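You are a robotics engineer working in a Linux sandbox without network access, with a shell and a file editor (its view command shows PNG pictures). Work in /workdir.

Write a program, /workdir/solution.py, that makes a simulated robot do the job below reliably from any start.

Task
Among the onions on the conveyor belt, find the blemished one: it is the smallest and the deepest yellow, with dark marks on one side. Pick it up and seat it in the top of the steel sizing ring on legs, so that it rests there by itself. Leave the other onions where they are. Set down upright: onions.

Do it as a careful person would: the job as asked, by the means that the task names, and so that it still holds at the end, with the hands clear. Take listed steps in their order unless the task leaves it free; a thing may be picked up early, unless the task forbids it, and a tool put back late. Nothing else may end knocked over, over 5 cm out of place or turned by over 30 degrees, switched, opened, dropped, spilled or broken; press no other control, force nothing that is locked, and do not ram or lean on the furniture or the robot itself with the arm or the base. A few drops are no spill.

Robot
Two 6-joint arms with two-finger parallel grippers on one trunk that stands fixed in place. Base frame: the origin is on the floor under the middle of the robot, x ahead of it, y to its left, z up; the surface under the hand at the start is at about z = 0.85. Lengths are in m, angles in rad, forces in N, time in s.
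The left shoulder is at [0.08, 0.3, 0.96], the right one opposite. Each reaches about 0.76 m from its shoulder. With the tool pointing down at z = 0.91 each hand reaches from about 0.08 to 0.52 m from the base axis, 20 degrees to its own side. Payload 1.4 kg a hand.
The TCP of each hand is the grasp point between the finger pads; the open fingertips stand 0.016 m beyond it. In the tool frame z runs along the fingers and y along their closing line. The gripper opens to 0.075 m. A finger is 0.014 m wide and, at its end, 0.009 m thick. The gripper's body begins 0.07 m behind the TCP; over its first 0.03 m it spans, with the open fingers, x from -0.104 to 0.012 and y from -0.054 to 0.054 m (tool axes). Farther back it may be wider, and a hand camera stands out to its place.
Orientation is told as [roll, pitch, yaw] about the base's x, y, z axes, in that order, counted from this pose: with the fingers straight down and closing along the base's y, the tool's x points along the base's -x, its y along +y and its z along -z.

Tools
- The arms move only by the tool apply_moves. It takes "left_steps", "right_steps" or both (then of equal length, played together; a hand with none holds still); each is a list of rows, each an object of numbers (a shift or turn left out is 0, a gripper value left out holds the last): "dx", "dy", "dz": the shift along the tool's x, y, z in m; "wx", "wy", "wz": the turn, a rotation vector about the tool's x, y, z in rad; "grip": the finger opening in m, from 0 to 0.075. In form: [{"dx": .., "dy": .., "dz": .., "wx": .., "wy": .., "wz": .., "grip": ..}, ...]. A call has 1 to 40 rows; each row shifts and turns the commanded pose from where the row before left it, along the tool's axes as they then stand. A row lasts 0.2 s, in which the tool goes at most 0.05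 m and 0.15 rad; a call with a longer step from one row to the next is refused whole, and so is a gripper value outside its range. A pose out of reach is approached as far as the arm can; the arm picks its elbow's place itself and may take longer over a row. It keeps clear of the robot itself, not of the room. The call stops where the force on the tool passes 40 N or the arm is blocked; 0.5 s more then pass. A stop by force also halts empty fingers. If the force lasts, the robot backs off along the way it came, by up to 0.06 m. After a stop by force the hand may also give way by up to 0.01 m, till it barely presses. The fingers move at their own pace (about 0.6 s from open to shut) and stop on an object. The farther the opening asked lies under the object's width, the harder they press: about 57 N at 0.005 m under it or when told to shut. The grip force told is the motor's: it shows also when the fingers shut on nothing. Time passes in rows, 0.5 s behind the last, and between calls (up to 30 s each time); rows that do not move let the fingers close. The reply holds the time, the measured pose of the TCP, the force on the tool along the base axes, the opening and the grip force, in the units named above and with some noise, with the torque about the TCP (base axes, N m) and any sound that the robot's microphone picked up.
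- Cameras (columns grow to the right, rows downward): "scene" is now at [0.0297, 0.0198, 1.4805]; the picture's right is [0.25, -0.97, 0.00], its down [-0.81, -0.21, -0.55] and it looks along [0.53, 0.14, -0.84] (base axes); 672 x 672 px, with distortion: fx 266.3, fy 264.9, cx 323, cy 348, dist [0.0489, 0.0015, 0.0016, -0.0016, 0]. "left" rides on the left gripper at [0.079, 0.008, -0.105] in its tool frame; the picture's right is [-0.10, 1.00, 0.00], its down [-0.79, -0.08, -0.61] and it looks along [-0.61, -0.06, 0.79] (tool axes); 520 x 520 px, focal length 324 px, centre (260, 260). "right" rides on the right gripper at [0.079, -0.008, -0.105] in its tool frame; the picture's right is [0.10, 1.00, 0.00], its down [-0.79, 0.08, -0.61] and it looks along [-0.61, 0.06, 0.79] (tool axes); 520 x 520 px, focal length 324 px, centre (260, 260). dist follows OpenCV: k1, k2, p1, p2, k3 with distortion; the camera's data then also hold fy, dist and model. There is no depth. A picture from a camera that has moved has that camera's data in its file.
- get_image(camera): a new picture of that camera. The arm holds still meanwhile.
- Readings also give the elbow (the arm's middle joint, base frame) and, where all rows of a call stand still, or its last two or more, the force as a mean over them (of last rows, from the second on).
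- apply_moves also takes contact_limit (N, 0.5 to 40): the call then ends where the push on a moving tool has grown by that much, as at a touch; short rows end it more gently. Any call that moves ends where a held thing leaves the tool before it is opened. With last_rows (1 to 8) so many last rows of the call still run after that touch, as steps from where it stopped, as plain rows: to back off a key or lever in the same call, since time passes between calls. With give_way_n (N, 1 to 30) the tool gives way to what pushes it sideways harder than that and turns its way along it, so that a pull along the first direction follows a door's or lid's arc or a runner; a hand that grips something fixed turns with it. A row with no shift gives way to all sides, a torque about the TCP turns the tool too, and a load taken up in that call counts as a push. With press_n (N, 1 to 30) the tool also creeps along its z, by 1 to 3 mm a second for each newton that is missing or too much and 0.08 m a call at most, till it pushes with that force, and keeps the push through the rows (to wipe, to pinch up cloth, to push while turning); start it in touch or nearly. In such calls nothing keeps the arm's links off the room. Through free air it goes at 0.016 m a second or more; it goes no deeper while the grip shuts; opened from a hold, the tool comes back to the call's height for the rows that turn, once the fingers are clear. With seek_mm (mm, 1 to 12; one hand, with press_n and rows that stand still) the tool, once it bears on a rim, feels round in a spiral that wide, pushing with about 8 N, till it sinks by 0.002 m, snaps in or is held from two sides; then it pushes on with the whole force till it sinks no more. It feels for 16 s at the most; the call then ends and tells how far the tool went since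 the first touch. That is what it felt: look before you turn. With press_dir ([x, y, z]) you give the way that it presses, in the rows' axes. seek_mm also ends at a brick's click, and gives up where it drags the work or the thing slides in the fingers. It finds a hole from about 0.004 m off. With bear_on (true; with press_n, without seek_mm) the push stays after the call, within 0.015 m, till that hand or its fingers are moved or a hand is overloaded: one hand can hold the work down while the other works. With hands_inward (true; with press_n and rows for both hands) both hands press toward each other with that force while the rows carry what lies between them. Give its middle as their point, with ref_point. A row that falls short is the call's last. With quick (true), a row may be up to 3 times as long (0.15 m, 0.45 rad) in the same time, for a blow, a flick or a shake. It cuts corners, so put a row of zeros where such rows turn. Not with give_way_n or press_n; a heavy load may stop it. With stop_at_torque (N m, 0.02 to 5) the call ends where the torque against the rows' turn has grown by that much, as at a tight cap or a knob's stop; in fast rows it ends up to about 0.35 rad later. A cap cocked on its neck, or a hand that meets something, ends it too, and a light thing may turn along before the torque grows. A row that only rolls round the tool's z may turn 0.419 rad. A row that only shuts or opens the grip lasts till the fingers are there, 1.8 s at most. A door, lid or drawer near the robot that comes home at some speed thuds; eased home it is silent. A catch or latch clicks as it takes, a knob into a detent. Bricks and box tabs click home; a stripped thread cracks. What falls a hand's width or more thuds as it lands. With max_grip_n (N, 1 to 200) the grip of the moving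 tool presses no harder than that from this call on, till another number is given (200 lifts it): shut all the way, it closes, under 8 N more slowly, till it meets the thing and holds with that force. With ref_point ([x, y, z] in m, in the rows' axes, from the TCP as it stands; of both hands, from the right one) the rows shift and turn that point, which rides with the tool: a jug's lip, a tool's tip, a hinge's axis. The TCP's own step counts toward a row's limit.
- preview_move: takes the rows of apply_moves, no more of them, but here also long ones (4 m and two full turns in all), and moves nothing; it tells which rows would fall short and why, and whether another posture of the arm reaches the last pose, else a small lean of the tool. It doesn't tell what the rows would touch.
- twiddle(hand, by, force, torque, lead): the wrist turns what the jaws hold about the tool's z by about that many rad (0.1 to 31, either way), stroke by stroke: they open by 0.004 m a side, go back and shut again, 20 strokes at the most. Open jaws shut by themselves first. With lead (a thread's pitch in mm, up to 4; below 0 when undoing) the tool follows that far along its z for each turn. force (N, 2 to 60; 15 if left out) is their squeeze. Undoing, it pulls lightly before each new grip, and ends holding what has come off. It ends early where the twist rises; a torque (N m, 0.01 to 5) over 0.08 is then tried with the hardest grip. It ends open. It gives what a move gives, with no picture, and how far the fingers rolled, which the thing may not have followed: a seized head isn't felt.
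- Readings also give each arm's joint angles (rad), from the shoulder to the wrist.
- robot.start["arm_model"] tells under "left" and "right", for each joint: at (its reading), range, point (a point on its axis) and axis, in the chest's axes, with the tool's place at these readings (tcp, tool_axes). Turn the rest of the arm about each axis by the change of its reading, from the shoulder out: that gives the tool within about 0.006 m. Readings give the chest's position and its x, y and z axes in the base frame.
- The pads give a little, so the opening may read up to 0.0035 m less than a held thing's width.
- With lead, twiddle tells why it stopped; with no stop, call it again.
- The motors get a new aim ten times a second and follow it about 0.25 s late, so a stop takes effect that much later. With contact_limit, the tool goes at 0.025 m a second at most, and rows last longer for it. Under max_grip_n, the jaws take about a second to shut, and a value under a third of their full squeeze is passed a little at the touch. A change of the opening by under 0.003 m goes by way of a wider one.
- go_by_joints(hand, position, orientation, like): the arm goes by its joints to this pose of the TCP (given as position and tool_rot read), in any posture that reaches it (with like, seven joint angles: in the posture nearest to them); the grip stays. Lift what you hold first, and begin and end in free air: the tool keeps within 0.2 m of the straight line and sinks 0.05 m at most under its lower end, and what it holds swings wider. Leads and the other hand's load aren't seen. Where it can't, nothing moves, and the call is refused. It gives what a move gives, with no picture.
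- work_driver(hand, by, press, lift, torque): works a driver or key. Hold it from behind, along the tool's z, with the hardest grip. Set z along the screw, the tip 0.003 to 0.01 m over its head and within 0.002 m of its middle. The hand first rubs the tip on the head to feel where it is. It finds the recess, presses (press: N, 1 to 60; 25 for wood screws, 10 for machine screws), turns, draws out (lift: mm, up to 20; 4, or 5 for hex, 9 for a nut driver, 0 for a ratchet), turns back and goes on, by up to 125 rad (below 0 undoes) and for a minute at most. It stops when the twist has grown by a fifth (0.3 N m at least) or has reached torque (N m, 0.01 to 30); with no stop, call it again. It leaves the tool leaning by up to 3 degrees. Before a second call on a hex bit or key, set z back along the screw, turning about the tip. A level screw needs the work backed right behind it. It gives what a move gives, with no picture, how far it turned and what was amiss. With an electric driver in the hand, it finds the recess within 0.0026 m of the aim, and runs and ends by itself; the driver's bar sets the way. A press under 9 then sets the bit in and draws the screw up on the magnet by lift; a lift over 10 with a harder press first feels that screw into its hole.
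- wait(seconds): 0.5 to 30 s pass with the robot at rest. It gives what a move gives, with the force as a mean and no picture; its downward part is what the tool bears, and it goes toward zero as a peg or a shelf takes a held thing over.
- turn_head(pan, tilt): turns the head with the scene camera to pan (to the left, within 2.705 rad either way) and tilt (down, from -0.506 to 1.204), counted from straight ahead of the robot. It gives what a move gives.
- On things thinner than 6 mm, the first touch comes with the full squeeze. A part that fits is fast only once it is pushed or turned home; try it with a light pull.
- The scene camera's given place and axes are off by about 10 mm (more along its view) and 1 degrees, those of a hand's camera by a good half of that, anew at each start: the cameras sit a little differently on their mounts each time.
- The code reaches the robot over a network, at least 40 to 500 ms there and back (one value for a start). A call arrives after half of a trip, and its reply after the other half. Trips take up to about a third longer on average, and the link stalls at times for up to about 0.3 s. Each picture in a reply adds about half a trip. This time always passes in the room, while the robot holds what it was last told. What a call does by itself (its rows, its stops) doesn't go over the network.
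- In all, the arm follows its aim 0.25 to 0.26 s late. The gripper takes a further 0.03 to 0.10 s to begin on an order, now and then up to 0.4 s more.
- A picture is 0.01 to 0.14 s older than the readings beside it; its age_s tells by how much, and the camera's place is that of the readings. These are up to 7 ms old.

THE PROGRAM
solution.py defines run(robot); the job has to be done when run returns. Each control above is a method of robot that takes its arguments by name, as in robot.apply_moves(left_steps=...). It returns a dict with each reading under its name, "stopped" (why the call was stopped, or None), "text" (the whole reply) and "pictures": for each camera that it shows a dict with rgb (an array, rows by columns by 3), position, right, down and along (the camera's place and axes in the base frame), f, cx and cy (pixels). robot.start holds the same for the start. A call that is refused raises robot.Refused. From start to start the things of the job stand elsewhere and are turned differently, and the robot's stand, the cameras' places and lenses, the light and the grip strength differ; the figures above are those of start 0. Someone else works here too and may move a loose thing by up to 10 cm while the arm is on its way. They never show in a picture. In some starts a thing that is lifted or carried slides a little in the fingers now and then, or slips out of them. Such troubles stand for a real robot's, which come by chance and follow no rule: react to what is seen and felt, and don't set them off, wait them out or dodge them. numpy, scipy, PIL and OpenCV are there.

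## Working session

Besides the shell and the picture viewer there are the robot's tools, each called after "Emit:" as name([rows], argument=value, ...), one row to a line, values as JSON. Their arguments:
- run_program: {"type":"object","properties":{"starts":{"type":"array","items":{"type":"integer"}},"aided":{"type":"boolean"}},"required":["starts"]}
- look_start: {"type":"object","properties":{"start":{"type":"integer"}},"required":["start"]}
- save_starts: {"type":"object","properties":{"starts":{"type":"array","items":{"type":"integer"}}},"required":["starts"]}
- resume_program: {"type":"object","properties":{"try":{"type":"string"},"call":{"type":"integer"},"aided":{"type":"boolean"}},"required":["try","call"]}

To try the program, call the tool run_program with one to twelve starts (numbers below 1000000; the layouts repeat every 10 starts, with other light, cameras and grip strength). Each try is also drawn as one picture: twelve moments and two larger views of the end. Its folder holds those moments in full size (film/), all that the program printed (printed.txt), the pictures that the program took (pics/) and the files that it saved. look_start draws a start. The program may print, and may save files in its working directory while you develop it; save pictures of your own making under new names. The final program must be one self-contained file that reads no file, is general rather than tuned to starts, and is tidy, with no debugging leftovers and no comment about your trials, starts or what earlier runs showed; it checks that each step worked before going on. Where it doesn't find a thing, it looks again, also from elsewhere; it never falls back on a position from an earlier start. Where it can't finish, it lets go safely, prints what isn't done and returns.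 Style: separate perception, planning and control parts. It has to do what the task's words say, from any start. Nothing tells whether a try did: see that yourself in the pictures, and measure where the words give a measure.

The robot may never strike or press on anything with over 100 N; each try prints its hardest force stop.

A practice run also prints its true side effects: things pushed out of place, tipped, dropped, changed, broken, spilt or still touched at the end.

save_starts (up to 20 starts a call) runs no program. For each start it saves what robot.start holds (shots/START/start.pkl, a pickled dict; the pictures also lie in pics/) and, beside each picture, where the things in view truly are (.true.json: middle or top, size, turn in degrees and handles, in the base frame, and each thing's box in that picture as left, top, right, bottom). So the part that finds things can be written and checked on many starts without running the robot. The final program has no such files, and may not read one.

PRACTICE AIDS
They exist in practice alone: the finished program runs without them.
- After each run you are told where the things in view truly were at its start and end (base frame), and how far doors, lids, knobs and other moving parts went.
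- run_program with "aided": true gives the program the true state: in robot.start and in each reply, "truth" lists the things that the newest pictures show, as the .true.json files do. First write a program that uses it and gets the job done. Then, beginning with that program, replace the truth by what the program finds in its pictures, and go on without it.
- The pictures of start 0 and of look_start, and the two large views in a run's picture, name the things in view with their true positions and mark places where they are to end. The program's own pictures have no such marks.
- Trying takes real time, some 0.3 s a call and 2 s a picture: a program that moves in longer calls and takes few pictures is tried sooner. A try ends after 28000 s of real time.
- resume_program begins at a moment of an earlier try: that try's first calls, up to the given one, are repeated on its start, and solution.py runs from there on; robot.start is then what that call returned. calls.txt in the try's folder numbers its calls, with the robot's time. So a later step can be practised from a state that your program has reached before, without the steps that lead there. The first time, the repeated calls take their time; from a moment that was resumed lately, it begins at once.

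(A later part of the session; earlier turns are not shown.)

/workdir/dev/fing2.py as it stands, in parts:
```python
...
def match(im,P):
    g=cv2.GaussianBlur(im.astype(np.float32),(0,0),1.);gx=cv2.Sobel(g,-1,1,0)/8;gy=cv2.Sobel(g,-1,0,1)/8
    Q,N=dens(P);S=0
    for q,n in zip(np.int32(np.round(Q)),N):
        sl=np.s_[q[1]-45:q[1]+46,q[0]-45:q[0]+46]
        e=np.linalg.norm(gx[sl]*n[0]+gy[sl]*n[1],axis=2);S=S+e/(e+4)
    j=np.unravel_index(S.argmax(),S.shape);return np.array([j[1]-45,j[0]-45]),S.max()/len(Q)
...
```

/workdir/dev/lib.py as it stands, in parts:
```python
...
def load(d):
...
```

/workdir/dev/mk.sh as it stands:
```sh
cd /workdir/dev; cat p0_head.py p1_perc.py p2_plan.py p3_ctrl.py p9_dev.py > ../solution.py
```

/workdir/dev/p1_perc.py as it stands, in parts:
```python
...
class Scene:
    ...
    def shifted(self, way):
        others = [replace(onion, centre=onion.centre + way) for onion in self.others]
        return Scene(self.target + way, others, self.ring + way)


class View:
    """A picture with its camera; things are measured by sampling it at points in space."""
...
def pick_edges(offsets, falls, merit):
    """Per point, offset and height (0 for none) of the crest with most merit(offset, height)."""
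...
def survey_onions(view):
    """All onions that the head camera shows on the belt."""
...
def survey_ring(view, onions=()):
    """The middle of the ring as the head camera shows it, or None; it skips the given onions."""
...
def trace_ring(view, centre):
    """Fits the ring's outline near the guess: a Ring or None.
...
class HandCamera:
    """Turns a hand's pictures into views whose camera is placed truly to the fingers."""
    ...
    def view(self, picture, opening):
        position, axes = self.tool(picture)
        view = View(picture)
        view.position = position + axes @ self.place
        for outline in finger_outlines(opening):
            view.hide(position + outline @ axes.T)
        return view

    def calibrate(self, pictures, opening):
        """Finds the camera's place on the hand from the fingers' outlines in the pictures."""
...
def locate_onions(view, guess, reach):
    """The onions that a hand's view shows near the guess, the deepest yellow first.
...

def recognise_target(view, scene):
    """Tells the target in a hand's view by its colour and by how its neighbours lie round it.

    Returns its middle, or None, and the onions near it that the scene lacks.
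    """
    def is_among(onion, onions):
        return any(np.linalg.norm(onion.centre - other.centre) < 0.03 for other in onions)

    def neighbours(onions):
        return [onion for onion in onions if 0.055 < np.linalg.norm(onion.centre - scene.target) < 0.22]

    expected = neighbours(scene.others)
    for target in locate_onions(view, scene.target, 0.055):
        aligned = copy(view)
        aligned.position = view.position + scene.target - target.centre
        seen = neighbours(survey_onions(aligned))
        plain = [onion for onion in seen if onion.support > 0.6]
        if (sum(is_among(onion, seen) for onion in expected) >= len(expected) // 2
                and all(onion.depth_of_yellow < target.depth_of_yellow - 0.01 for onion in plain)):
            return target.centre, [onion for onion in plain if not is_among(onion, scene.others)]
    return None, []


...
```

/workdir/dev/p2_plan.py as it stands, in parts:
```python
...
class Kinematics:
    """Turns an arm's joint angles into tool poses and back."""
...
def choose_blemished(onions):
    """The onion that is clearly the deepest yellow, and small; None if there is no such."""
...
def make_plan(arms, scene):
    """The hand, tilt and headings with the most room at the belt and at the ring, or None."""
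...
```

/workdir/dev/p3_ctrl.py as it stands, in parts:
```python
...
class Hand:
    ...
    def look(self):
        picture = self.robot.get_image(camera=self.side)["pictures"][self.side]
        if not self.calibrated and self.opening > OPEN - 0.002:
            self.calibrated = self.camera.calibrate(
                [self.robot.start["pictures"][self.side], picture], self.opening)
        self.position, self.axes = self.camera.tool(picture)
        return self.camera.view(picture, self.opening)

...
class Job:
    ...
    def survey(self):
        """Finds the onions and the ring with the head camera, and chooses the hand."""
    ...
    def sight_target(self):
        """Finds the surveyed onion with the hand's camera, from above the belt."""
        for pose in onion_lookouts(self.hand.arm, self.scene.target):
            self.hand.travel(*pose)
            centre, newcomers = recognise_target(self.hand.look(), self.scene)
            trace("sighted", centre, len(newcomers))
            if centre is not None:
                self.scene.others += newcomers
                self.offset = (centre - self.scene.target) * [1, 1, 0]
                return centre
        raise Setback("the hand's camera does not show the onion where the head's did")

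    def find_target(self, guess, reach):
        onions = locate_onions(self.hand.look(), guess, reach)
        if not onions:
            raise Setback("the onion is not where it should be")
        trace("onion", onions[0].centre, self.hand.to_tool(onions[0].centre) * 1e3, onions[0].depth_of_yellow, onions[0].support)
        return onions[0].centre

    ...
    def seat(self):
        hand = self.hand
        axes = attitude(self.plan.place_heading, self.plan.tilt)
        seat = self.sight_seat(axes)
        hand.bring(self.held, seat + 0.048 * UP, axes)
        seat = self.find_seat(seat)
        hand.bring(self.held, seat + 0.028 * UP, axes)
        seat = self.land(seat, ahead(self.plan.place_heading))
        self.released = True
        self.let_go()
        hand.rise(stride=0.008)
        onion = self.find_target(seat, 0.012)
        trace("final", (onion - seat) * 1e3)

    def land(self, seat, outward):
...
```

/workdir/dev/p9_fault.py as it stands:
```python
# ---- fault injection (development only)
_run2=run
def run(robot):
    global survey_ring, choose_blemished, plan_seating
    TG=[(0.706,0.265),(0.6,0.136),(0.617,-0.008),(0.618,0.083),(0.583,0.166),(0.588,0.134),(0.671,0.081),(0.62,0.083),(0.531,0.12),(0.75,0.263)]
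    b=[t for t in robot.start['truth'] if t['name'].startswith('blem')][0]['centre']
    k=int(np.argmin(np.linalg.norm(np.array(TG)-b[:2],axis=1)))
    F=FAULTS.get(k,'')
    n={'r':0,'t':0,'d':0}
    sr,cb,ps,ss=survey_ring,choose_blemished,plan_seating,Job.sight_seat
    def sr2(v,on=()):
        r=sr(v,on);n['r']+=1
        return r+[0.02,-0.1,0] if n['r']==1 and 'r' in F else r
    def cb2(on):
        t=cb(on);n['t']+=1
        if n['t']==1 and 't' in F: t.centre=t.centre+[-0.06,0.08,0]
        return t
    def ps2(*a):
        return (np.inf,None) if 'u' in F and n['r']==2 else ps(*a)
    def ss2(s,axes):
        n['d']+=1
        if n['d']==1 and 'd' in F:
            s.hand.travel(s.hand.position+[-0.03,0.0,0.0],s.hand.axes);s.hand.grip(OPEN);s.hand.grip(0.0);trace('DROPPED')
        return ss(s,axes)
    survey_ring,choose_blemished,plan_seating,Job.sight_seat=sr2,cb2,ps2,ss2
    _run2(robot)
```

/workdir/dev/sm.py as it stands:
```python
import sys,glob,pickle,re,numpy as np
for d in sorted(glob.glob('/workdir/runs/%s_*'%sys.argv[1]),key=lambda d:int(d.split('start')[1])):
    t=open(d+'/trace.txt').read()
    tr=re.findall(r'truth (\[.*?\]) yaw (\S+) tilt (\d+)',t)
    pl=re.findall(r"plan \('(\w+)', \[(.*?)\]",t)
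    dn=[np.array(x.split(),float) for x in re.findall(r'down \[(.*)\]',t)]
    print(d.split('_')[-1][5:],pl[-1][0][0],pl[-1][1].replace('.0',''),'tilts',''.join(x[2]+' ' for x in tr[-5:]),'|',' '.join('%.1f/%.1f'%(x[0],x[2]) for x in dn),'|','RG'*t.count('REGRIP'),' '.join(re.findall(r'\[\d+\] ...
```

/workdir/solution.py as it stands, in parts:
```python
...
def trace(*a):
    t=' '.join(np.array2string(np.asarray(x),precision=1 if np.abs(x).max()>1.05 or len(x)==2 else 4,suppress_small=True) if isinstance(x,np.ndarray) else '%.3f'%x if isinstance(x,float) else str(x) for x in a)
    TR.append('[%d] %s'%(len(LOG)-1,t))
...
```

```bash
cd /workdir/dev; python sm.py 016; sed -n 1,45p ../runs/016_start121/trace.txt | cut -c1-150; grep -A16 "again" ../runs/016_start128/trace.txt | cut -c1-150; grep -h "bring err" ../runs/016_start5003/trace.txt
```

```text
121 l 40, -12, -29 tilts 0 0 2 4 4  | 0.0/2.0 |  [12] SETBACK the onion is not where it should be [18] SETBACK the hand has no room to take the onion to the ring Done
128 l 44, -51, -34 tilts 1 0 2 1 1  | 0.3/1.3 |  [30] SETBACK the hand's camera does not show the ring where the head's did [52] SETBACK the ring is out of reach with this grasp Done
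5003 l 48, -1, -34 tilts 2 1 2 2 2  | 0.4/1.0 |   Done
40002 l 54, -59, -38 tilts 0 1 3 3 3  | -0.3/-0.2 |   Done
77000 l 56, -28, -34 tilts 1 1 3 3 3  | 1.0/0.6 |   Done
91236 l 50, 0, -31 tilts 2 3 5 4 4  | 0.0/0.5 |   Done
[1]    bring err [-0.4  0.   1.8] rot [ 1.  2. -1.]
[3]    bring err [-1.3  1.  -1.6] rot [1.9 9.  4. ]
[6]       truth [0.6, 0.136, 0.882] yaw -7.000 tilt 0 ring [[0.511, 0.036, 0.886]] [0]
[6] plan ('left', [50.0, 33.0, -37.0], 0.29) [0.5854 0.141  0.8821] [ 0.519  -0.0435  0.921 ]
[8]       truth [0.6, 0.136, 0.882] yaw -7.000 tilt 0 ring [[0.511, 0.036, 0.886]] [0]
[8] sighted [0.5994 0.1376 0.8904] 0
[8] plan ('left', [52.0, 33.0, -36.0], 0.32) 6
[10]       truth [0.6, 0.136, 0.882] yaw -7.000 tilt 0 ring [[0.511, 0.036, 0.886]] [0]
[10] onion [0.6009 0.1245 0.8905] [ 49.  -11.1 102.6] 0.381 0.995
[11]    bring err [-0.6708  0.2509  0.1203] rot [4.8 3.8 1.6]
[12]       truth [0.6, 0.136, 0.882] yaw -7.000 tilt 0 ring [[0.511, 0.036, 0.886]] [0]
[12] SETBACK the onion is not where it should be
[13]    bring err [ 0.2 -0.8  3.4] rot [ 1.2  1.6 -4.4]
[16]       truth [0.6, 0.136, 0.882] yaw -7.000 tilt 0 ring [[0.511, 0.036, 0.886]] [0]
[16] plan None [0.5854 0.1409 0.8821] [0.499  0.0565 0.921 ]
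[18]       truth [0.6, 0.136, 0.882] yaw -7.000 tilt 0 ring [[0.511, 0.036, 0.886]] [0]
[18] sighted [0.6003 0.1375 0.89  ] 0
[18] plan None 8
[18] SETBACK the hand has no room to take the onion to the ring
[21]       truth [0.6, 0.136, 0.882] yaw -7.000 tilt 0 ring [[0.511, 0.036, 0.886]] [0]
[21] plan ('left', [40.0, -12.0, -29.0], 0.59) [0.5853 0.1409 0.8821] [0.499  0.0565 0.921 ]
[23]       truth [0.6, 0.136, 0.882] yaw -7.000 tilt 0 ring [[0.511, 0.036, 0.886]] [0]
[23] sighted [0.5996 0.1374 0.8903] 0
[23] plan ('left', [40.0, -12.0, -29.0], 0.59) 7
[25]       truth [0.6, 0.136, 0.882] yaw -7.000 tilt 0 ring [[0.511, 0.036, 0.886]] [0]
[25] onion [0.5992 0.1286 0.8889] [ 29.8  -9.1 109.1] 0.329 0.927
[26]    bring err [0.4 0.3 1.6] rot [-2.3 -3.5 -5.1]
[27]       truth [0.6, 0.136, 0.882] yaw -7.000 tilt 0 ring [[0.511, 0.036, 0.886]] [0]
[27] onion [0.5972 0.1298 0.8876] [22.6  0.4 63.5] 0.348 0.947
[28]    bring err [0.4 0.7 1.3] rot [ 0.7 -4.1  2.4]
[29]       truth [0.6, 0.136, 0.882] yaw -7.000 tilt 0 ring [[0.511, 0.036, 0.886]] [0]
[29] onion [0.5979 0.1328 0.8866] [12.3  1.9 40.5] 0.363 0.919
[30]    bring err [-3.9 -1.6 -4.8] rot [ 3.1 14.8  1.1]
[31]       truth [0.6, 0.136, 0.882] yaw -7.000 tilt 0 ring [[0.511, 0.036, 0.886]] [0]
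[31] onion [0.5978 0.1349 0.8861] [-1.9  4.3 13.8] 0.361 0.911
[31]    miss [ 7.1  2.9 -4.8] lag 0.000
[32]    miss [-1.2  1.7 -4.3] lag 4.374
[33]    miss [-2.2 -0.3 -2.1] lag 6.462
[34]    miss [-0.583   0.6379 -0.955 ] lag 7.034
[35]       truth [0.6, 0.136, 0.882] yaw -7.000 tilt 0 ring [[0.511, 0.036, 0.886]] [0]
[35] onion [0.5976 0.134  0.8868] [ 0.6 -0.8  5.6] 0.362 0.821
[35]    miss [-0.885  -0.5899 -0.0689] lag 0.000
[37]       truth [0.6, 0.137, 0.882] yaw -7.000 tilt 0 ring [[0.511, 0.036, 0.886]] [0]
[37] held [-1.6  0.2  3.3] 0.063 0.887
[39]    bring err [-2.5  2.3 -0.6] rot [-0.3 10.3  1.1]
[34] again [ 0.5035 -0.0085  0.921 ] None
[35]       truth [0.515, -0.371, 0.972] yaw 26.000 tilt 2 ring [[0.511, -0.014, 0.886]] [0]
[35] held [3.9 0.5 3. ] 0.061 0.810
[37]    bring err [-1.   1.9 -4.9] rot [-6.2  1.3  2.8]
[37]    miss [15.3 -1.4 -9.4] lag 0.000
[38]    miss [ 3.1 -0.8 -7. ] lag 5.146
[39]    miss [-0.  -1.  -4.4] lag 8.259
[40]    miss [1.  0.7 4.3] lag 2.994
[41]    miss [0.6 1.3 3.2] lag 1.192
[42]    miss [-0.8153 -0.0611 -0.0976] lag 1.389
[50]    sink [27.1 27.5 23.7 19.8 20.  15.4 14.5 13.5 13.4  9. ]
[51]       truth [0.537, 0.122, 0.883] yaw 37.000 tilt 2 ring [[0.511, -0.014, 0.886]] [0]
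[52] SETBACK the ring is out of reach with this grasp
[53]    bring err [ 3.4 -1.2  3.1] rot [  5.2 -11.9 -11.7]
[56]       truth [0.537, 0.121, 0.882] yaw 37.000 tilt 0 ring [] []
[56] plan ('left', [44.0, -50.0, -33.0], 0.19) [0.5259 0.1085 0.8816] [ 0.503  -0.0085  0.921 ]
[58]       truth [0.537, 0.121, 0.882] yaw 37.000 tilt 0 ring [[0.511, -0.014, 0.886]] [0]
[1]    bring err [-1.7  0.5 -1.5] rot [-0.  3.  1.]
[3]    bring err [-0.8  0.   0. ] rot [-2.  3. -2.]
[11]    bring err [-1.  -1.4  5.2] rot [-2.1 -9.2  2.2]
[13]    bring err [-1.8  0.5  0.9] rot [ 4.6 -3.3 -2.3]
[15]    bring err [-0.2 -0.7 -1.3] rot [-0.  -2.2 -0.5]
[22]    bring err [-5.1  3.7 -8.2] rot [16.9 24.7 -4.5]
[26]    bring err [-2.7  3.3  1.8] rot [ 8.8 -1.4  0.1]
[28]    bring err [ 0.3 -0.5  2.4] rot [-1.8 -0.3 -3.3]
[40]    bring err [ 2.2 -0.7 -5.8] rot [ 4.5  3.  -2.9]
```

```bash
cd /workdir/dev; cat lib.py; cat > t_121.py <<'E'
import pickle,sys,numpy as np
exec(open('p0_head.py').read()+open('p1_perc.py').read()+open('p2_plan.py').read())
np.set_printoptions(precision=3,suppress=True)
L=pickle.load(open('../runs/016_start121/log.pkl','rb'))
st=L[0][2]
arms={s:Kinematics(st,s) for s in ('left','right')}
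for i in (6,16,21):
    v=View(L[i][2]['pictures']['scene'])
    on=survey_onions(v);t=choose_blemished(on);r=survey_ring(v,on)
    print(i,r)
    for o in on: print('   ',o.centre,round(o.radius,4),round(o.depth_of_yellow,3),round(o.support,2))
    sc=Scene(t.centre,[o for o in on if o is not t],r)
    for off in ([0,0,0],[0.014,-0.003,0]):
        print(make_plan(arms,sc.shifted(np.array(off))))
cam=HandCamera(st,'left');print(cam.calibrate([st['pictures']['left'],L[8][2]['pictures']['left']],0.075),cam.place-cam.given_place)
v=cam.view(L[12][2]['pictures']['left'],0.075)
g=np.array([0.6009,0.1245,0.8905])
for o in locate_onions(v,g,0.03): print(o)
import cv2
ims=[L[i][2]['pictures']['left']['rgb'] for i in (8,10,12)]
cv2.imwrite('/tmp/a.png',np.hstack(ims)[...,::-1])
E
python t_121.py
```

```text
exec(''.join(open('/workdir/dev/'+f).read() for f in ('p0_head.py','p1_perc.py','p2_plan.py')))
import pickle,glob,sys,time
from PIL import Image
np.set_printoptions(precision=1,suppress=True,linewidth=200)
def load(d):
    L=pickle.load(open(d+'/log.pkl','rb'));s=L[0][2];hc=HandCamera(s,'left');w=s['left_gripper_width'];out=[]
    for i,(n,k,r) in enumerate(L):
        w=r.get('left_gripper_width',w)
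        if i and 'left' in r.get('pictures',{}):
            p=r['pictures']['left']
            if not out: hc.calibrate([s['pictures']['left'],p],w)
            out.append((i,p,w,r.get('truth')))
    return L,hc,out
def mosaic(T,n,name='a',scale=1):
    T=list(T)
    while len(T)%n: T.append(T[0]*0)
    im=np.vstack([np.hstack(T[i:i+n]) for i in range(0,len(T),n)])
    if scale!=1: im=cv2.resize(im,None,fx=scale,fy=scale,interpolation=cv2.INTER_AREA if scale<1 else cv2.INTER_CUBIC)
    Image.fromarray(im).save(f'/workdir/pics/{name}.png')
def dots(im,v,X,c):
    for u in v.project(X): cv2.circle(im,tuple(np.int32(np.round(u))),1,c,-1)
6 [0.499 0.057 0.921]
    [0.585 0.141 0.882] 0.0321 0.319 1.0
    [ 0.556 -0.274  0.885] 0.0348 0.234 1.0
    [ 0.678 -0.36   0.885] 0.0353 0.217 0.93
    [0.696 0.074 0.885] 0.0353 0.201 0.96
    [0.737 0.177 0.884] 0.0341 0.159 0.78
    [0.616 0.225 0.884] 0.0337 0.208 1.0
    [ 0.691 -0.286  0.883] 0.0331 0.181 0.98
Plan(side='left', tilt=np.float64(0.6981317007977318), pick_heading=np.float64(-0.20635560660206081), place_heading=np.float64(-0.5062471114091988), cost=np.float64(0.566605008347783))
Plan(side='left', tilt=np.float64(0.6981317007977318), pick_heading=np.float64(-0.20425963871879788), place_heading=np.float64(-0.4981705065417423), cost=np.float64(0.5811518648884164))
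16 [0.499 0.057 0.921]
    [0.585 0.141 0.882] 0.0321 0.321 1.0
    [ 0.556 -0.274  0.885] 0.0348 0.237 1.0
    [ 0.679 -0.36   0.885] 0.0353 0.22 0.94
    [0.696 0.074 0.885] 0.0353 0.203 0.97
    [0.737 0.177 0.884] 0.0343 0.161 0.79
    [0.616 0.225 0.884] 0.0337 0.207 1.0
    [ 0.691 -0.286  0.883] 0.0331 0.184 0.98
    [0.39  0.77  0.893] 0.0434 0.117 0.63
    [0.566 0.722 0.89 ] 0.0403 0.091 0.48
Plan(side='left', tilt=np.float64(0.6981317007977318), pick_heading=np.float64(-0.2065321886443407), place_heading=np.float64(-0.5062471114091988), cost=np.float64(0.5713471900928396))
Plan(side='left', tilt=np.float64(0.6981317007977318), pick_heading=np.float64(-0.20443193495550288), place_heading=np.float64(-0.4981705065417423), cost=np.float64(0.5858777547962221))
21 [0.499 0.057 0.921]
    [0.585 0.141 0.882] 0.0321 0.315 1.0
    [ 0.556 -0.274  0.885] 0.0348 0.237 1.0
    [ 0.679 -0.36   0.885] 0.0353 0.216 0.93
    [0.696 0.074 0.885] 0.0353 0.204 0.96
    [0.737 0.177 0.884] 0.0343 0.158 0.79
    [0.616 0.225 0.884] 0.0337 0.208 1.0
    [ 0.691 -0.286  0.883] 0.0331 0.18 0.97
    [0.58  0.716 0.878] 0.0276 0.11 0.53
Plan(side='left', tilt=np.float64(0.6632251157578453), pick_heading=np.float64(-0.20657092971295954), place_heading=np.float64(-0.5062471114091988), cost=np.float64(0.5701861495760142))
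Plan(side='left', tilt=np.float64(0.6981317007977318), pick_heading=np.float64(-0.20446955274671919), place_heading=np.float64(-0.4981705065417423), cost=np.float64(0.5873335839555799))
True [-0.001  0.001 -0.004]
```

View /tmp/a.png

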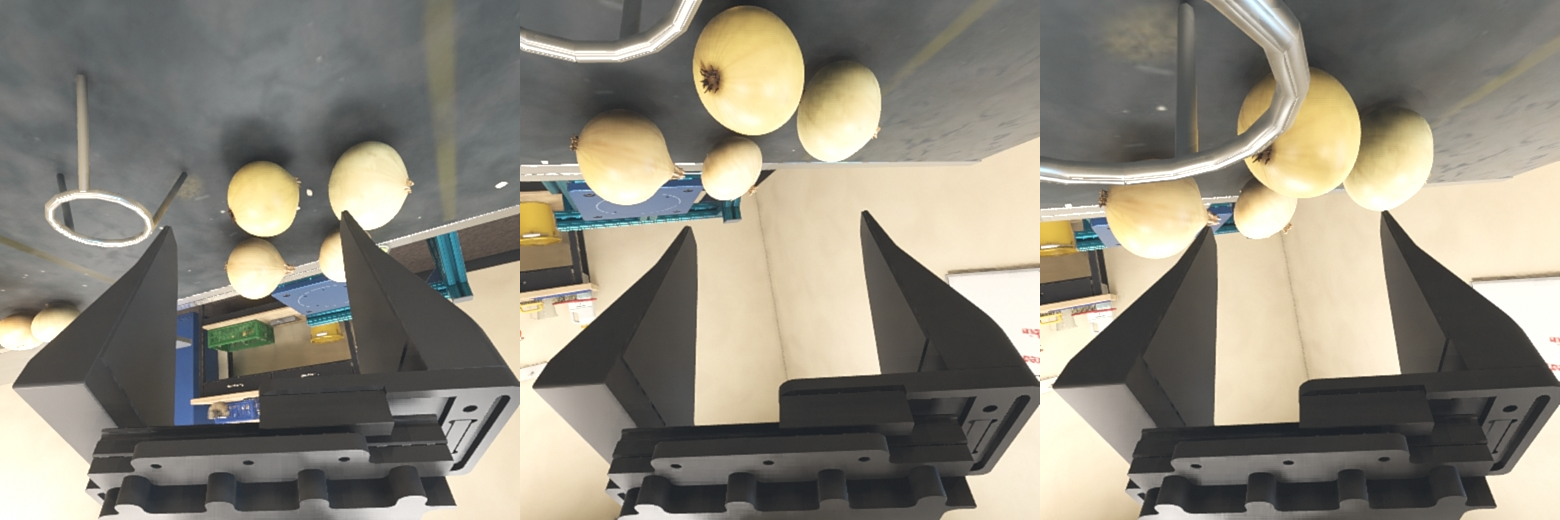

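```bash
cd /workdir/dev; cat > t_lr.py <<'E'
from lib import *
from multiprocessing import Pool
def one(d):
    try: L=pickle.load(open(d+'/log.pkl','rb'))
    except Exception: return []
    st=L[0][2];out=[];sc=None
    for i,(n,k,r) in enumerate(L):
        if n!='get_image': continue
        if k['camera']=='scene':
            v=View(r['pictures']['scene']);on=survey_onions(v);t=choose_blemished(on);g=survey_ring(v,on)
            if t is None or g is None: return out
            sc=Scene(t.centre,[o for o in on if o is not t],g)
        elif sc is not None:
            side=k['camera'];hc=HandCamera(st,side);p=r['pictures'][side];hc.calibrate([st['pictures'][side],p],0.075)
            v=hc.view(p,0.075);c,new=recognise_target(v,sc)
            if c is None: return [(d[-14:],'no target')]
            a=copy(v);a.position=v.position+sc.target-c
            t0=time.time();g=survey_ring(a,survey_onions(a));t0=time.time()-t0
            R=None if g is None else trace_ring(a,g)
            return [(d[-14:],None if g is None else (g-sc.ring)[:2]*1e3,R and ((R.centre-sc.ring)*1e3,round(R.support,2)),len(new),round(t0,1))]
    return out
ds=sorted(glob.glob('../runs/01[2356]*'))
with Pool(4) as P:
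    for o in P.map(one,ds):
        for x in o: print(*x)
E
OMP_NUM_THREADS=1 python t_lr.py
```

```text
s/012_start100 None None 0 4.1
s/012_start101 [ 14.5 -14. ] (array([ 7.4, -5.6,  4.5]), np.float64(0.94)) 0 3.5
s/012_start102 [3.5 3. ] (array([ 6. , -1. , -4.8]), np.float64(0.95)) 0 5.8
s/012_start103 [-7.5 10. ] (array([-7.8,  9.7, -1.6]), np.float64(0.94)) 0 2.8
s/012_start104 [-7.   3.5] (array([-4.5,  1.1, -3.6]), np.float64(0.88)) 0 5.5
s/012_start105 [-1.5  1. ] (array([-3.8,  4.3,  0.7]), np.float64(0.95)) 0 4.8
s/012_start106 [ 6. -5.] (array([ 6.1, -5.1, -1.8]), np.float64(0.93)) 0 4.3
s/012_start107 [-5.5  4.5] (array([-3. ,  1.5, -3.8]), np.float64(0.92)) 0 6.3
s/012_start108 [0.5 1. ] (array([-0.6,  3.5, -0.4]), np.float64(0.86)) 0 3.3
s/012_start109 None None 0 3.7
s/012_start110 None None 0 4.4
s/012_start112 [-3.5  0.5] (array([-0.6,  2.3, -4.3]), np.float64(0.96)) 1 5.0
s/013_start200 None None 0 6.0
s/013_start201 [ 12.  -11.5] (array([ 6.6, -4.5,  3.8]), np.float64(0.96)) 0 6.5
s/013_start202 [ 1. -2.] (array([ 2.6,  0. , -3.2]), np.float64(0.98)) 0 5.0
s/013_start203 [-7.  7.] (array([-6. ,  5. , -3.1]), np.float64(0.92)) 0 5.9
s/013_start204 [-3.5  1. ] (array([-4.7,  3.2, -0.7]), np.float64(0.89)) 0 6.1
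s/013_start205 [1.  1.5] (array([-3.7,  7.9,  2.6]), np.float64(0.96)) 0 6.4
s/013_start206 [12.  -0.5] (array([11.6,  0.8, -0.9]), np.float64(0.91)) 0 5.8
s/013_start207 [-1.5  5.5] (array([ 0.4,  1.6, -4.6]), np.float64(0.92)) 0 6.6
s/013_start208 [-0.5 -1.5] (array([-2.6,  1.4, -0.2]), np.float64(0.88)) 0 5.9
s/013_start209 None None 0 6.9
s/015_start121 [ 10.5 -13. ] (array([ 5.3, -6.7,  2.9]), np.float64(0.93)) 0 6.4
s/015_start124 [-4.  -0.5] (array([-5.4,  2.1, -0.4]), np.float64(0.91)) 0 6.1
s/015_start128 [-6.5 -5. ] (array([-1. , -3.4, -5.8]), np.float64(0.98)) 0 5.9
s/015_start129 None None 0 5.8
s/016_start121 [ 11. -12.] (array([ 6.5, -6.6,  2.5]), np.float64(0.94)) 0 6.5
s/016_start128 [-6.5 -5. ] (array([-0.8, -3.2, -6.1]), np.float64(0.97)) 0 5.5
016_start40002 [1.5 7. ] (array([ 6.2, -0.9, -7. ]), np.float64(0.94)) 0 3.0
/016_start5003 [-1.5  5. ] (array([-1.6,  2.3, -3.6]), np.float64(0.96)) 0 2.9
016_start77000 None None 0 4.8
016_start91236 [ 5.5 -3.5] (array([ 5.7, -3.7, -1.9]), np.float64(0.94)) 0 2.4
```

```bash
cd /workdir/dev; python - <<'E'
s=open('p1_perc.py').read()
s=s.replace('''    Returns its middle, or None, and the onions near it that the scene lacks.
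''','''    Returns its middle, or None, and the scene with what has come near it since the survey.
''')
s=s.replace('''            return target.centre, [onion for onion in plain if not is_among(onion, scene.others)]
    return None, []
''','''            newcomers = [onion for onion in plain if not is_among(onion, scene.others)]
            ring = follow_ring(aligned, seen, scene.ring)
            return target.centre, Scene(scene.target, scene.others + newcomers, ring)
    return None, scene
''')
s=s.replace('''def recognise_target(view, scene):''','''def follow_ring(view, onions, known):
    """Where the ring stands: at its known place, unless the view plainly shows it elsewhere."""
    place = survey_ring(view, onions)
    if place is None or np.linalg.norm(place - known) < 0.03:
        return known
    ring = trace_ring(view, place)
    return place if ring and ring.support > 0.7 else known


def recognise_target(view, scene):''')
open('p1_perc.py','w').write(s)
s=open('p3_ctrl.py').read()
s=s.replace('''            centre, newcomers = recognise_target(self.hand.look(), self.scene)
            trace("sighted", centre, len(newcomers))
            if centre is not None:
                self.scene.others += newcomers
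''','''            centre, self.scene = recognise_target(self.hand.look(), self.scene)
            trace("sighted", centre, len(self.scene.others), self.scene.ring)
            if centre is not None:
''')
open('p3_ctrl.py','w').write(s)
E
sh mk.sh; cat p9_fault.py >> ../solution.py; echo "FAULTS={1:'r',8:'r',9:'r',3:'t'}" >> ../solution.py; python -c "import ast;ast.parse(open('../solution.py').read())"
```

```text
(no output)
```

Emit:
run_program(starts=[121,128,129,5003], aided=true)

```text
start 121: the program ran to its end; ended at 75 s after 46 calls; force stops 0; side effects: none; picture: runs/017_start121/film.png
truly, at the start (base frame, m): blemished onion middle [0.6, 0.136, 0.882], turned -7.0 degrees; small sizing ring top [0.51, 0.05, 0.915], turned 0.0 degrees; onion middle [0.574, -0.29, 0.883], turned 0.0 degrees; onion middle [0.628, 0.22, 0.885], turned 0.0 degrees; small sizing ring middle [0.511, 0.036, 0.886], turned 0.0 degrees; onion middle [0.716, -0.304, 0.886], turned 0.0 degrees; onion middle [0.759, 0.173, 0.881], turned 0.0 degrees; onion middle [0.715, 0.074, 0.887], turned 0.0 degrees
truly, at the end (base frame, m): blemished onion middle [0.512, 0.05, 0.939], turned -54.0 degrees; small sizing ring top [0.51, 0.05, 0.915], turned 0.0 degrees; onion middle [0.574, -0.29, 0.883], turned 0.0 degrees; onion middle [0.628, 0.22, 0.885], turned 0.0 degrees; small sizing ring middle [0.511, 0.036, 0.886], turned 0.0 degrees
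Done: the blemished onion rests in the ring.

start 128: the program ran to its end; ended at 81 s after 42 calls; force stops 0; side effects: none; picture: runs/017_start128/film.png
truly, at the start (base frame, m): blemished onion middle [0.531, 0.12, 0.882], turned 78.0 degrees; small sizing ring top [0.51, 0.0, 0.915], turned 0.0 degrees; onion middle [0.574, -0.34, 0.883], turned 0.0 degrees; onion middle [0.628, 0.17, 0.885], turned 0.0 degrees; small sizing ring middle [0.511, -0.014, 0.886], turned 0.0 degrees; onion middle [0.716, -0.354, 0.886], turned 0.0 degrees; onion middle [0.759, 0.123, 0.881], turned 0.0 degrees; onion middle [0.715, 0.024, 0.887], turned 0.0 degrees
truly, at the end (base frame, m): blemished onion middle [0.51, 0.0, 0.94], turned 65.0 degrees; small sizing ring top [0.511, -0.001, 0.915], turned 1.0 degrees; onion middle [0.574, -0.34, 0.883], turned 0.0 degrees; onion middle [0.708, -0.433, 0.881], turned 0.0 degrees; onion middle [0.628, 0.17, 0.885], turned 0.0 degrees
Done: the blemished onion rests in the ring.

start 129: the program ran to its end; ended at 106 s after 55 calls; force stops 0; side effects: none; picture: runs/017_start129/film.png
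truly, at the start (base frame, m): blemished onion middle [0.75, 0.263, 0.882], turned -151.0 degrees; small sizing ring top [0.51, 0.05, 0.915], turned 0.0 degrees; onion middle [0.574, -0.29, 0.883], turned 0.0 degrees; onion middle [0.628, 0.22, 0.885], turned 0.0 degrees; small sizing ring middle [0.511, 0.036, 0.886], turned 0.0 degrees; onion middle [0.716, -0.304, 0.886], turned 0.0 degrees; onion middle [0.708, -0.383, 0.881], turned 0.0 degrees; onion middle [0.759, 0.173, 0.881], turned 0.0 degrees; onion middle [0.715, 0.074, 0.887], turned 0.0 degrees
truly, at the end (base frame, m): blemished onion middle [0.51, 0.048, 0.939], turned -171.0 degrees; small sizing ring top [0.51, 0.05, 0.915], turned 0.0 degrees; onion middle [0.574, -0.29, 0.883], turned 0.0 degrees; onion middle [0.628, 0.22, 0.885], turned 0.0 degrees; small sizing ring middle [0.511, 0.036, 0.886], turned 0.0 degrees
Setback: the hand's camera does not show the ring where the head's did.
Done: the blemished onion rests in the ring.

start 5003: the program ran to its end; ended at 98 s after 53 calls; force stops 0; side effects: none; picture: runs/017_start5003/film.png
truly, at the start (base frame, m): blemished onion middle [0.618, 0.083, 0.882], turned -8.0 degrees; small sizing ring top [0.51, 0.0, 0.915], turned 0.0 degrees; onion middle [0.574, -0.34, 0.883], turned 0.0 degrees; onion middle [0.628, 0.17, 0.885], turned 0.0 degrees; onion middle [0.716, -0.354, 0.886], turned 0.0 degrees; small sizing ring middle [0.511, -0.014, 0.886], turned 0.0 degrees; onion middle [0.759, 0.123, 0.881], turned 0.0 degrees; onion middle [0.715, 0.024, 0.887], turned 0.0 degrees
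truly, at the end (base frame, m): blemished onion middle [0.511, 0.0, 0.94], turned -40.0 degrees; small sizing ring top [0.51, 0.0, 0.915], turned 0.0 degrees; onion middle [0.574, -0.34, 0.883], turned 0.0 degrees; onion middle [0.628, 0.17, 0.885], turned 0.0 degrees; onion middle [0.708, -0.433, 0.881], turned 0.0 degrees
Setback: the hand's camera does not show the onion where the head's did.
Done: the blemished onion rests in the ring.
```

```bash
cd /workdir/dev; cat > final.py <<'E'
import re
parts=[open(f).read().strip('\n') for f in ('p0_head.py','p1_perc.py','p2_plan.py','p3_ctrl.py')]
s='\n\n\n'.join(parts)+'\n'
s=''.join(l for l in s.splitlines(True) if not re.match(r'\s*trace\(',l) and not l.rstrip().endswith('# DEV'))
open('../solution.py','w').write(s)
import ast,collections
t=ast.parse(s)
print('lines',s.count('\n'))
for i,l in enumerate(s.splitlines(),1):
    if len(l)>100 or l!=l.rstrip(): print(i,len(l),l)
names=collections.Counter(re.findall(r'[A-Za-z_]\w*',s))
defs=[n.name for n in ast.walk(t) if isinstance(n,(ast.FunctionDef,ast.ClassDef))]+[n.id for n in ast.walk(t) if isinstance(n,ast.Name) and isinstance(n.ctx,ast.Store)]+[n.attr for n in ast.walk(t) if isinstance(n,ast.Attribute) and isinstance(n.ctx,ast.Store)]
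print('once:',[d for d in set(defs) if names[d]<2])
for f in ast.walk(t):
    if isinstance(f,ast.FunctionDef):
        st={n.id for n in ast.walk(f) if isinstance(n,ast.Name) and isinstance(n.ctx,ast.Store)}|{a.arg for a in f.args.args}
        ld={n.id for n in ast.walk(f) if isinstance(n,ast.Name) and isinstance(n.ctx,ast.Load)}
        if st-ld-{'_','self'}: print('unused',f.name,st-ld)
print([w for w in ('DEV','trace(','truth','open(','pickle','\n\n\n\n') if w in s])
E
python final.py; python -m pyflakes ../solution.py 2>&1 | head -3
```

```text
lines 1115
244 103                 offsets, falls, lambda offset, height: height * np.exp(-(offset / tolerance) ** 2 / 3))
352 103         found, heights = pick_edges(offsets, falls, lambda offset, height: (height > 4) * (1 + offset))
484 104         return [onion for onion in onions if 0.055 < np.linalg.norm(onion.centre - scene.target) < 0.22]
815 101         """Nudges a point by step till it sinks no more or is down at floor; its height over that."""
once: []
unused seat {'onion'}
[]
python3.13: No module named pyflakes
```

```bash
cd /workdir/dev; python - <<'E'
s=open('p1_perc.py').read()
s=s.replace('''            found, heights = pick_edges(
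                offsets, falls, lambda offset, height: height * np.exp(-(offset / tolerance) ** 2 / 3))
''','''            found, heights = pick_edges(
                offsets, falls,
                lambda offset, height: height * np.exp(-(offset / tolerance) ** 2 / 3))
''')
s=s.replace('''        found, heights = pick_edges(offsets, falls, lambda offset, height: (height > 4) * (1 + offset))
''','''        found, heights = pick_edges(
            offsets, falls, lambda offset, height: (height > 4) * (1 + offset))
''')
s=s.replace('''        return [onion for onion in onions if 0.055 < np.linalg.norm(onion.centre - scene.target) < 0.22]
''','''        return [onion for onion in onions
                if 0.055 < np.linalg.norm(onion.centre - scene.target) < 0.22]
''')
open('p1_perc.py','w').write(s)
s=open('p3_ctrl.py').read()
s=s.replace('''"""Nudges a point by step till it sinks no more or is down at floor; its height over that."""''','''"""Nudges a point by step till it stops sinking or is at floor; its height over that."""''')
s=s.replace('''        onion = self.find_target(seat, 0.012)
        trace("final", (onion - seat) * 1e3)
''','''        self.find_target(seat, 0.012)
''')
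open('p3_ctrl.py','w').write(s)
E
python final.py; cp ../solution.py final_v1.py; sed -n '/^class Job/,$p' ../solution.py | sed -n '175,300p'
```

```text
lines 1118
once: []
[]
        for distance in (0.06, 0.035, 0.01):
            hand.bring(GRASP_POINT, centre + distance * back, axes)
            centre = self.find_target(centre, 0.012)
        self.grasp(centre)
        hand.nudge(LOAD_SAG * UP)
        self.withdraw()
        self.watch_load()

    def grasp(self, centre):
        """Centres the fingers on the onion and shuts them.

        A grip that is too high or low is taken anew: the onion could slip from
        the one, and with the other the fingertips would meet the ring.
        """
        hand = self.hand
        for tries_left in (2, 1, 0):
            hand.settle(GRASP_POINT, centre, 0.0025, 0.002)
            centre = self.find_target(centre, 0.012)
            if not hand.settle(GRASP_POINT, centre, 0.004, 0.003):
                raise Setback("the fingers do not get round the onion")
            self.source, self.offset = centre, (centre - self.scene.target) * [1, 1, 0]
            hand.grip(0.0)
            self.held = hand.to_tool(centre)
            self.watch_load()
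            if not tries_left or abs(hand.axes[2] @ (self.held - GRASP_POINT)) < 0.0035:
                return
            self.let_go()

    def let_go(self):
        self.held = None
        self.hand.grip(OPEN)

    def seat(self):
        hand = self.hand
        axes = attitude(self.plan.place_heading, self.plan.tilt)
        seat = self.sight_seat(axes)
        hand.bring(self.held, seat + 0.048 * UP, axes)
        seat = self.find_seat(seat)
        hand.bring(self.held, seat + 0.028 * UP, axes)
        seat = self.land(seat, ahead(self.plan.place_heading))
        self.released = True
        self.let_go()
        hand.rise(stride=0.008)
        self.find_target(seat, 0.012)

    def land(self, seat, outward):
        """Lowers the onion on to the near side of the wire, and eases it outward till it is in.

        Let go beside the seat, it would roll into it and end up leaning.  Returns the seat.
        """
        hand = self.hand
        short = -0.0045 * outward
        hand.settle(self.held, seat + short + 0.018 * UP, 0.002, 0.003)
        closer = self.find_seat(seat)
        if np.linalg.norm(closer - seat) < 0.004:   # nearly edge-on, the ring's fit can go astray
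            seat = closer
        if not any(hand.settle(self.held, seat + short + 0.011 * UP, across, 0.003)
                   for across in (0.0012, 0.0025)):
            raise Setback("the onion does not come to lie over the ring")
        hand.nudge((seat - hand.from_tool(self.held) - 0.003) * UP)
        height = hand.sink(self.held, seat[2], 0.0013 * outward - 0.001 * UP, 7)
        if height > 0.007:
            raise Setback("the onion does not sink into the ring")
        return seat

    def put_back(self):
        """Sets the onion down on the belt, where it came from if that place is free."""
        hand, plan = self.hand, self.plan
        spot, heading = (plan_set_down(hand.arm, self.source, plan.tilt, self.hand_scene())
                         or (self.source, plan.pick_heading))
        axes, back = attitude(heading, plan.tilt), way_back(heading, plan.tilt)
        self.watch_load()
        self.withdraw()
        hand.travel(spot - axes @ self.held + 0.11 * back / back[2], axes, stride=0.02)
        self.way_out = back
        hand.bring(self.held, spot + 0.03 * back, axes)
        hand.settle(self.held, spot + 0.012 * UP, 0.004, 0.003)
        hand.sink(self.held, spot[2] - 0.015, -0.003 * UP, 10)
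        self.let_go()


def run(robot):
    if Job(robot).run():
        print("Done: the blemished onion rests in the ring.")
    else:
        print("Not done: the blemished onion is not seated in the ring.")
```

Emit:
run_program(starts=[300,1411,25622,3733,48844,555,60966,7177,812388,999])

```text
start 300: the program ran to its end; ended at 98 s after 44 calls; force stops 0; side effects: none; picture: runs/018_start300/film.png
truly, at the start (base frame, m): blemished onion middle [0.706, 0.265, 0.882], turned 176.0 degrees; small sizing ring top [0.51, 0.0, 0.915], turned 0.0 degrees; onion middle [0.574, -0.34, 0.883], turned 0.0 degrees; onion middle [0.628, 0.17, 0.885], turned 0.0 degrees; small sizing ring middle [0.511, -0.014, 0.886], turned 0.0 degrees; onion middle [0.716, -0.354, 0.886], turned 0.0 degrees; onion middle [0.708, -0.433, 0.881], turned 0.0 degrees; onion middle [0.759, 0.123, 0.881], turned 0.0 degrees; onion middle [0.715, 0.024, 0.887], turned 0.0 degrees
truly, at the end (base frame, m): blemished onion middle [0.509, -0.001, 0.94], turned 171.0 degrees; small sizing ring top [0.51, 0.0, 0.915], turned 0.0 degrees; onion middle [0.574, -0.34, 0.883], turned 0.0 degrees; onion middle [0.628, 0.17, 0.885], turned 0.0 degrees; onion middle [0.708, -0.433, 0.881], turned 0.0 degrees
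Done: the blemished onion rests in the ring.

start 1411: the program ran to its end; ended at 88 s after 45 calls; force stops 0; side effects: none; picture: runs/018_start1411/film.png
truly, at the start (base frame, m): blemished onion middle [0.6, 0.136, 0.882], turned -7.0 degrees; small sizing ring top [0.51, 0.05, 0.915], turned 0.0 degrees; onion middle [0.574, -0.29, 0.883], turned 0.0 degrees; onion middle [0.628, 0.22, 0.885], turned 0.0 degrees; small sizing ring middle [0.511, 0.036, 0.886], turned 0.0 degrees; onion middle [0.716, -0.304, 0.886], turned 0.0 degrees; onion middle [0.708, -0.383, 0.881], turned 0.0 degrees; onion middle [0.759, 0.173, 0.881], turned 0.0 degrees; onion middle [0.715, 0.074, 0.887], turned 0.0 degrees
truly, at the end (base frame, m): blemished onion middle [0.511, 0.051, 0.939], turned -24.0 degrees; small sizing ring top [0.51, 0.05, 0.915], turned 0.0 degrees; onion middle [0.574, -0.29, 0.883], turned 0.0 degrees; onion middle [0.628, 0.22, 0.885], turned 0.0 degrees; small sizing ring middle [0.511, 0.036, 0.886], turned 0.0 degrees
Done: the blemished onion rests in the ring.

start 25622: the program ran to its end; ended at 97 s after 44 calls; force stops 0; side effects: none; picture: runs/018_start25622/film.png
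truly, at the start (base frame, m): blemished onion middle [0.617, -0.008, 0.882], turned -100.0 degrees; small sizing ring top [0.51, -0.05, 0.915], turned 0.0 degrees; onion middle [0.574, -0.39, 0.883], turned 0.0 degrees; small sizing ring middle [0.511, -0.064, 0.886], turned 0.0 degrees; onion middle [0.628, 0.12, 0.885], turned 0.0 degrees; onion middle [0.715, -0.026, 0.887], turned 0.0 degrees; onion middle [0.759, 0.073, 0.881], turned 0.0 degrees
truly, at the end (base frame, m): blemished onion middle [0.512, -0.051, 0.939], turned -79.0 degrees; small sizing ring top [0.51, -0.05, 0.915], turned 0.0 degrees; onion middle [0.574, -0.39, 0.883], turned 0.0 degrees; small sizing ring middle [0.511, -0.064, 0.886], turned 0.0 degrees
Done: the blemished onion rests in the ring.

start 3733: the program ran to its end; ended at 83 s after 44 calls; force stops 0; side effects: none; picture: runs/018_start3733/film.png
truly, at the start (base frame, m): blemished onion middle [0.618, 0.083, 0.882], turned -8.0 degrees; small sizing ring top [0.51, 0.0, 0.915], turned 0.0 degrees; onion middle [0.574, -0.34, 0.883], turned 0.0 degrees; onion middle [0.628, 0.17, 0.885], turned 0.0 degrees; small sizing ring middle [0.511, -0.014, 0.886], turned 0.0 degrees; onion middle [0.716, -0.354, 0.886], turned 0.0 degrees; onion middle [0.708, -0.433, 0.881], turned 0.0 degrees; onion middle [0.759, 0.123, 0.881], turned 0.0 degrees; onion middle [0.715, 0.024, 0.887], turned 0.0 degrees
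truly, at the end (base frame, m): blemished onion middle [0.511, 0.0, 0.94], turned -41.0 degrees; small sizing ring top [0.51, 0.0, 0.915], turned 0.0 degrees; onion middle [0.574, -0.34, 0.883], turned 0.0 degrees; onion middle [0.708, -0.433, 0.881], turned 0.0 degrees; onion middle [0.628, 0.17, 0.885], turned 0.0 degrees
Done: the blemished onion rests in the ring.

start 48844: the program ran to its end; ended at 80 s after 42 calls; force stops 0; side effects: none; picture: runs/018_start48844/film.png
truly, at the start (base frame, m): blemished onion middle [0.583, 0.166, 0.882], turned 73.0 degrees; small sizing ring top [0.56, 0.05, 0.915], turned 0.0 degrees; onion middle [0.624, -0.29, 0.883], turned 0.0 degrees; onion middle [0.678, 0.22, 0.885], turned 0.0 degrees; small sizing ring middle [0.561, 0.036, 0.886], turned 0.0 degrees; onion middle [0.766, -0.304, 0.886], turned 0.0 degrees; onion middle [0.758, -0.383, 0.881], turned 0.0 degrees; onion middle [0.809, 0.173, 0.881], turned 0.0 degrees; onion middle [0.765, 0.074, 0.887], turned 0.0 degrees
truly, at the end (base frame, m): blemished onion middle [0.558, 0.05, 0.939], turned 100.0 degrees; small sizing ring top [0.56, 0.05, 0.915], turned 0.0 degrees; onion middle [0.624, -0.29, 0.883], turned 0.0 degrees
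Done: the blemished onion rests in the ring.

start 555: the program ran to its end; ended at 84 s after 44 calls; force stops 0; side effects: none; picture: runs/018_start555/film.png
truly, at the start (base frame, m): blemished onion middle [0.588, 0.134, 0.882], turned 0.0 degrees; small sizing ring top [0.51, 0.05, 0.915], turned 0.0 degrees; onion middle [0.574, -0.29, 0.883], turned 0.0 degrees; onion middle [0.628, 0.22, 0.885], turned 0.0 degrees; small sizing ring middle [0.511, 0.036, 0.886], turned 0.0 degrees; onion middle [0.716, -0.304, 0.886], turned 0.0 degrees; onion middle [0.708, -0.383, 0.881], turned 0.0 degrees; onion middle [0.759, 0.173, 0.881], turned 0.0 degrees; onion middle [0.715, 0.074, 0.887], turned 0.0 degrees
truly, at the end (base frame, m): blemished onion middle [0.512, 0.05, 0.94], turned -46.0 degrees; small sizing ring top [0.51, 0.05, 0.915], turned 0.0 degrees; onion middle [0.574, -0.29, 0.883], turned 0.0 degrees; onion middle [0.628, 0.22, 0.885], turned 0.0 degrees; small sizing ring middle [0.511, 0.036, 0.886], turned 0.0 degrees
Done: the blemished onion rests in the ring.

start 60966: the program ran to its end; ended at 77 s after 42 calls; force stops 0; side effects: none; picture: runs/018_start60966/film.png
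truly, at the start (base frame, m): blemished onion middle [0.671, 0.081, 0.882], turned -91.0 degrees; small sizing ring top [0.56, 0.0, 0.915], turned 0.0 degrees; onion middle [0.624, -0.34, 0.883], turned 0.0 degrees; onion middle [0.678, 0.17, 0.885], turned 0.0 degrees; small sizing ring middle [0.561, -0.014, 0.886], turned 0.0 degrees; onion middle [0.766, -0.354, 0.886], turned 0.0 degrees; onion middle [0.758, -0.433, 0.881], turned 0.0 degrees; onion middle [0.809, 0.123, 0.881], turned 0.0 degrees
truly, at the end (base frame, m): blemished onion middle [0.561, -0.001, 0.939], turned -123.0 degrees; small sizing ring top [0.56, 0.0, 0.915], turned 0.0 degrees; onion middle [0.624, -0.34, 0.883], turned 0.0 degrees
Done: the blemished onion rests in the ring.

start 7177: the program ran to its end; ended at 83 s after 42 calls; force stops 0; side effects: none; picture: runs/018_start7177/film.png
truly, at the start (base frame, m): blemished onion middle [0.62, 0.083, 0.882], turned 81.0 degrees; small sizing ring top [0.51, 0.0, 0.915], turned 0.0 degrees; onion middle [0.574, -0.34, 0.883], turned 0.0 degrees; onion middle [0.628, 0.17, 0.885], turned 0.0 degrees; small sizing ring middle [0.511, -0.014, 0.886], turned 0.0 degrees; onion middle [0.716, -0.354, 0.886], turned 0.0 degrees; onion middle [0.708, -0.433, 0.881], turned 0.0 degrees; onion middle [0.759, 0.123, 0.881], turned 0.0 degrees; onion middle [0.715, 0.024, 0.887], turned 0.0 degrees
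truly, at the end (base frame, m): blemished onion middle [0.509, 0.001, 0.94], turned 49.0 degrees; small sizing ring top [0.51, 0.0, 0.915], turned 0.0 degrees; onion middle [0.574, -0.34, 0.883], turned 0.0 degrees; onion middle [0.628, 0.17, 0.885], turned 0.0 degrees; onion middle [0.708, -0.433, 0.881], turned 0.0 degrees
Done: the blemished onion rests in the ring.

start 812388: the program ran to its end; ended at 86 s after 42 calls; force stops 0; side effects: none; picture: runs/018_start812388/film.png
truly, at the start (base frame, m): blemished onion middle [0.531, 0.12, 0.882], turned 78.0 degrees; small sizing ring top [0.51, 0.0, 0.915], turned 0.0 degrees; onion middle [0.574, -0.34, 0.883], turned 0.0 degrees; onion middle [0.628, 0.17, 0.885], turned 0.0 degrees; small sizing ring middle [0.511, -0.014, 0.886], turned 0.0 degrees; onion middle [0.716, -0.354, 0.886], turned 0.0 degrees; onion middle [0.708, -0.433, 0.881], turned 0.0 degrees; onion middle [0.759, 0.123, 0.881], turned 0.0 degrees; onion middle [0.715, 0.024, 0.887], turned 0.0 degrees
truly, at the end (base frame, m): blemished onion middle [0.508, 0.0, 0.939], turned 100.0 degrees; small sizing ring top [0.51, 0.0, 0.915], turned 0.0 degrees; onion middle [0.574, -0.34, 0.883], turned 0.0 degrees; onion middle [0.708, -0.433, 0.881], turned 0.0 degrees; onion middle [0.628, 0.17, 0.885], turned 0.0 degrees
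Done: the blemished onion rests in the ring.

start 999: the program ran to its end; ended at 78 s after 42 calls; force stops 0; side effects: none; picture: runs/018_start999/film.png
truly, at the start (base frame, m): blemished onion middle [0.75, 0.263, 0.882], turned -151.0 degrees; small sizing ring top [0.51, 0.05, 0.915], turned 0.0 degrees; onion middle [0.574, -0.29, 0.883], turned 0.0 degrees; onion middle [0.628, 0.22, 0.885], turned 0.0 degrees; small sizing ring middle [0.511, 0.036, 0.886], turned 0.0 degrees; onion middle [0.716, -0.304, 0.886], turned 0.0 degrees; onion middle [0.708, -0.383, 0.881], turned 0.0 degrees; onion middle [0.759, 0.173, 0.881], turned 0.0 degrees; onion middle [0.715, 0.074, 0.887], turned 0.0 degrees
truly, at the end (base frame, m): blemished onion middle [0.51, 0.048, 0.939], turned -170.0 degrees; small sizing ring top [0.51, 0.05, 0.915], turned 0.0 degrees; onion middle [0.574, -0.29, 0.883], turned 0.0 degrees; onion middle [0.628, 0.22, 0.885], turned 0.0 degrees; small sizing ring middle [0.511, 0.036, 0.886], turned 0.0 degrees; onion middle [0.708, -0.383, 0.881], turned 0.0 degrees
Done: the blemished onion rests in the ring.
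```

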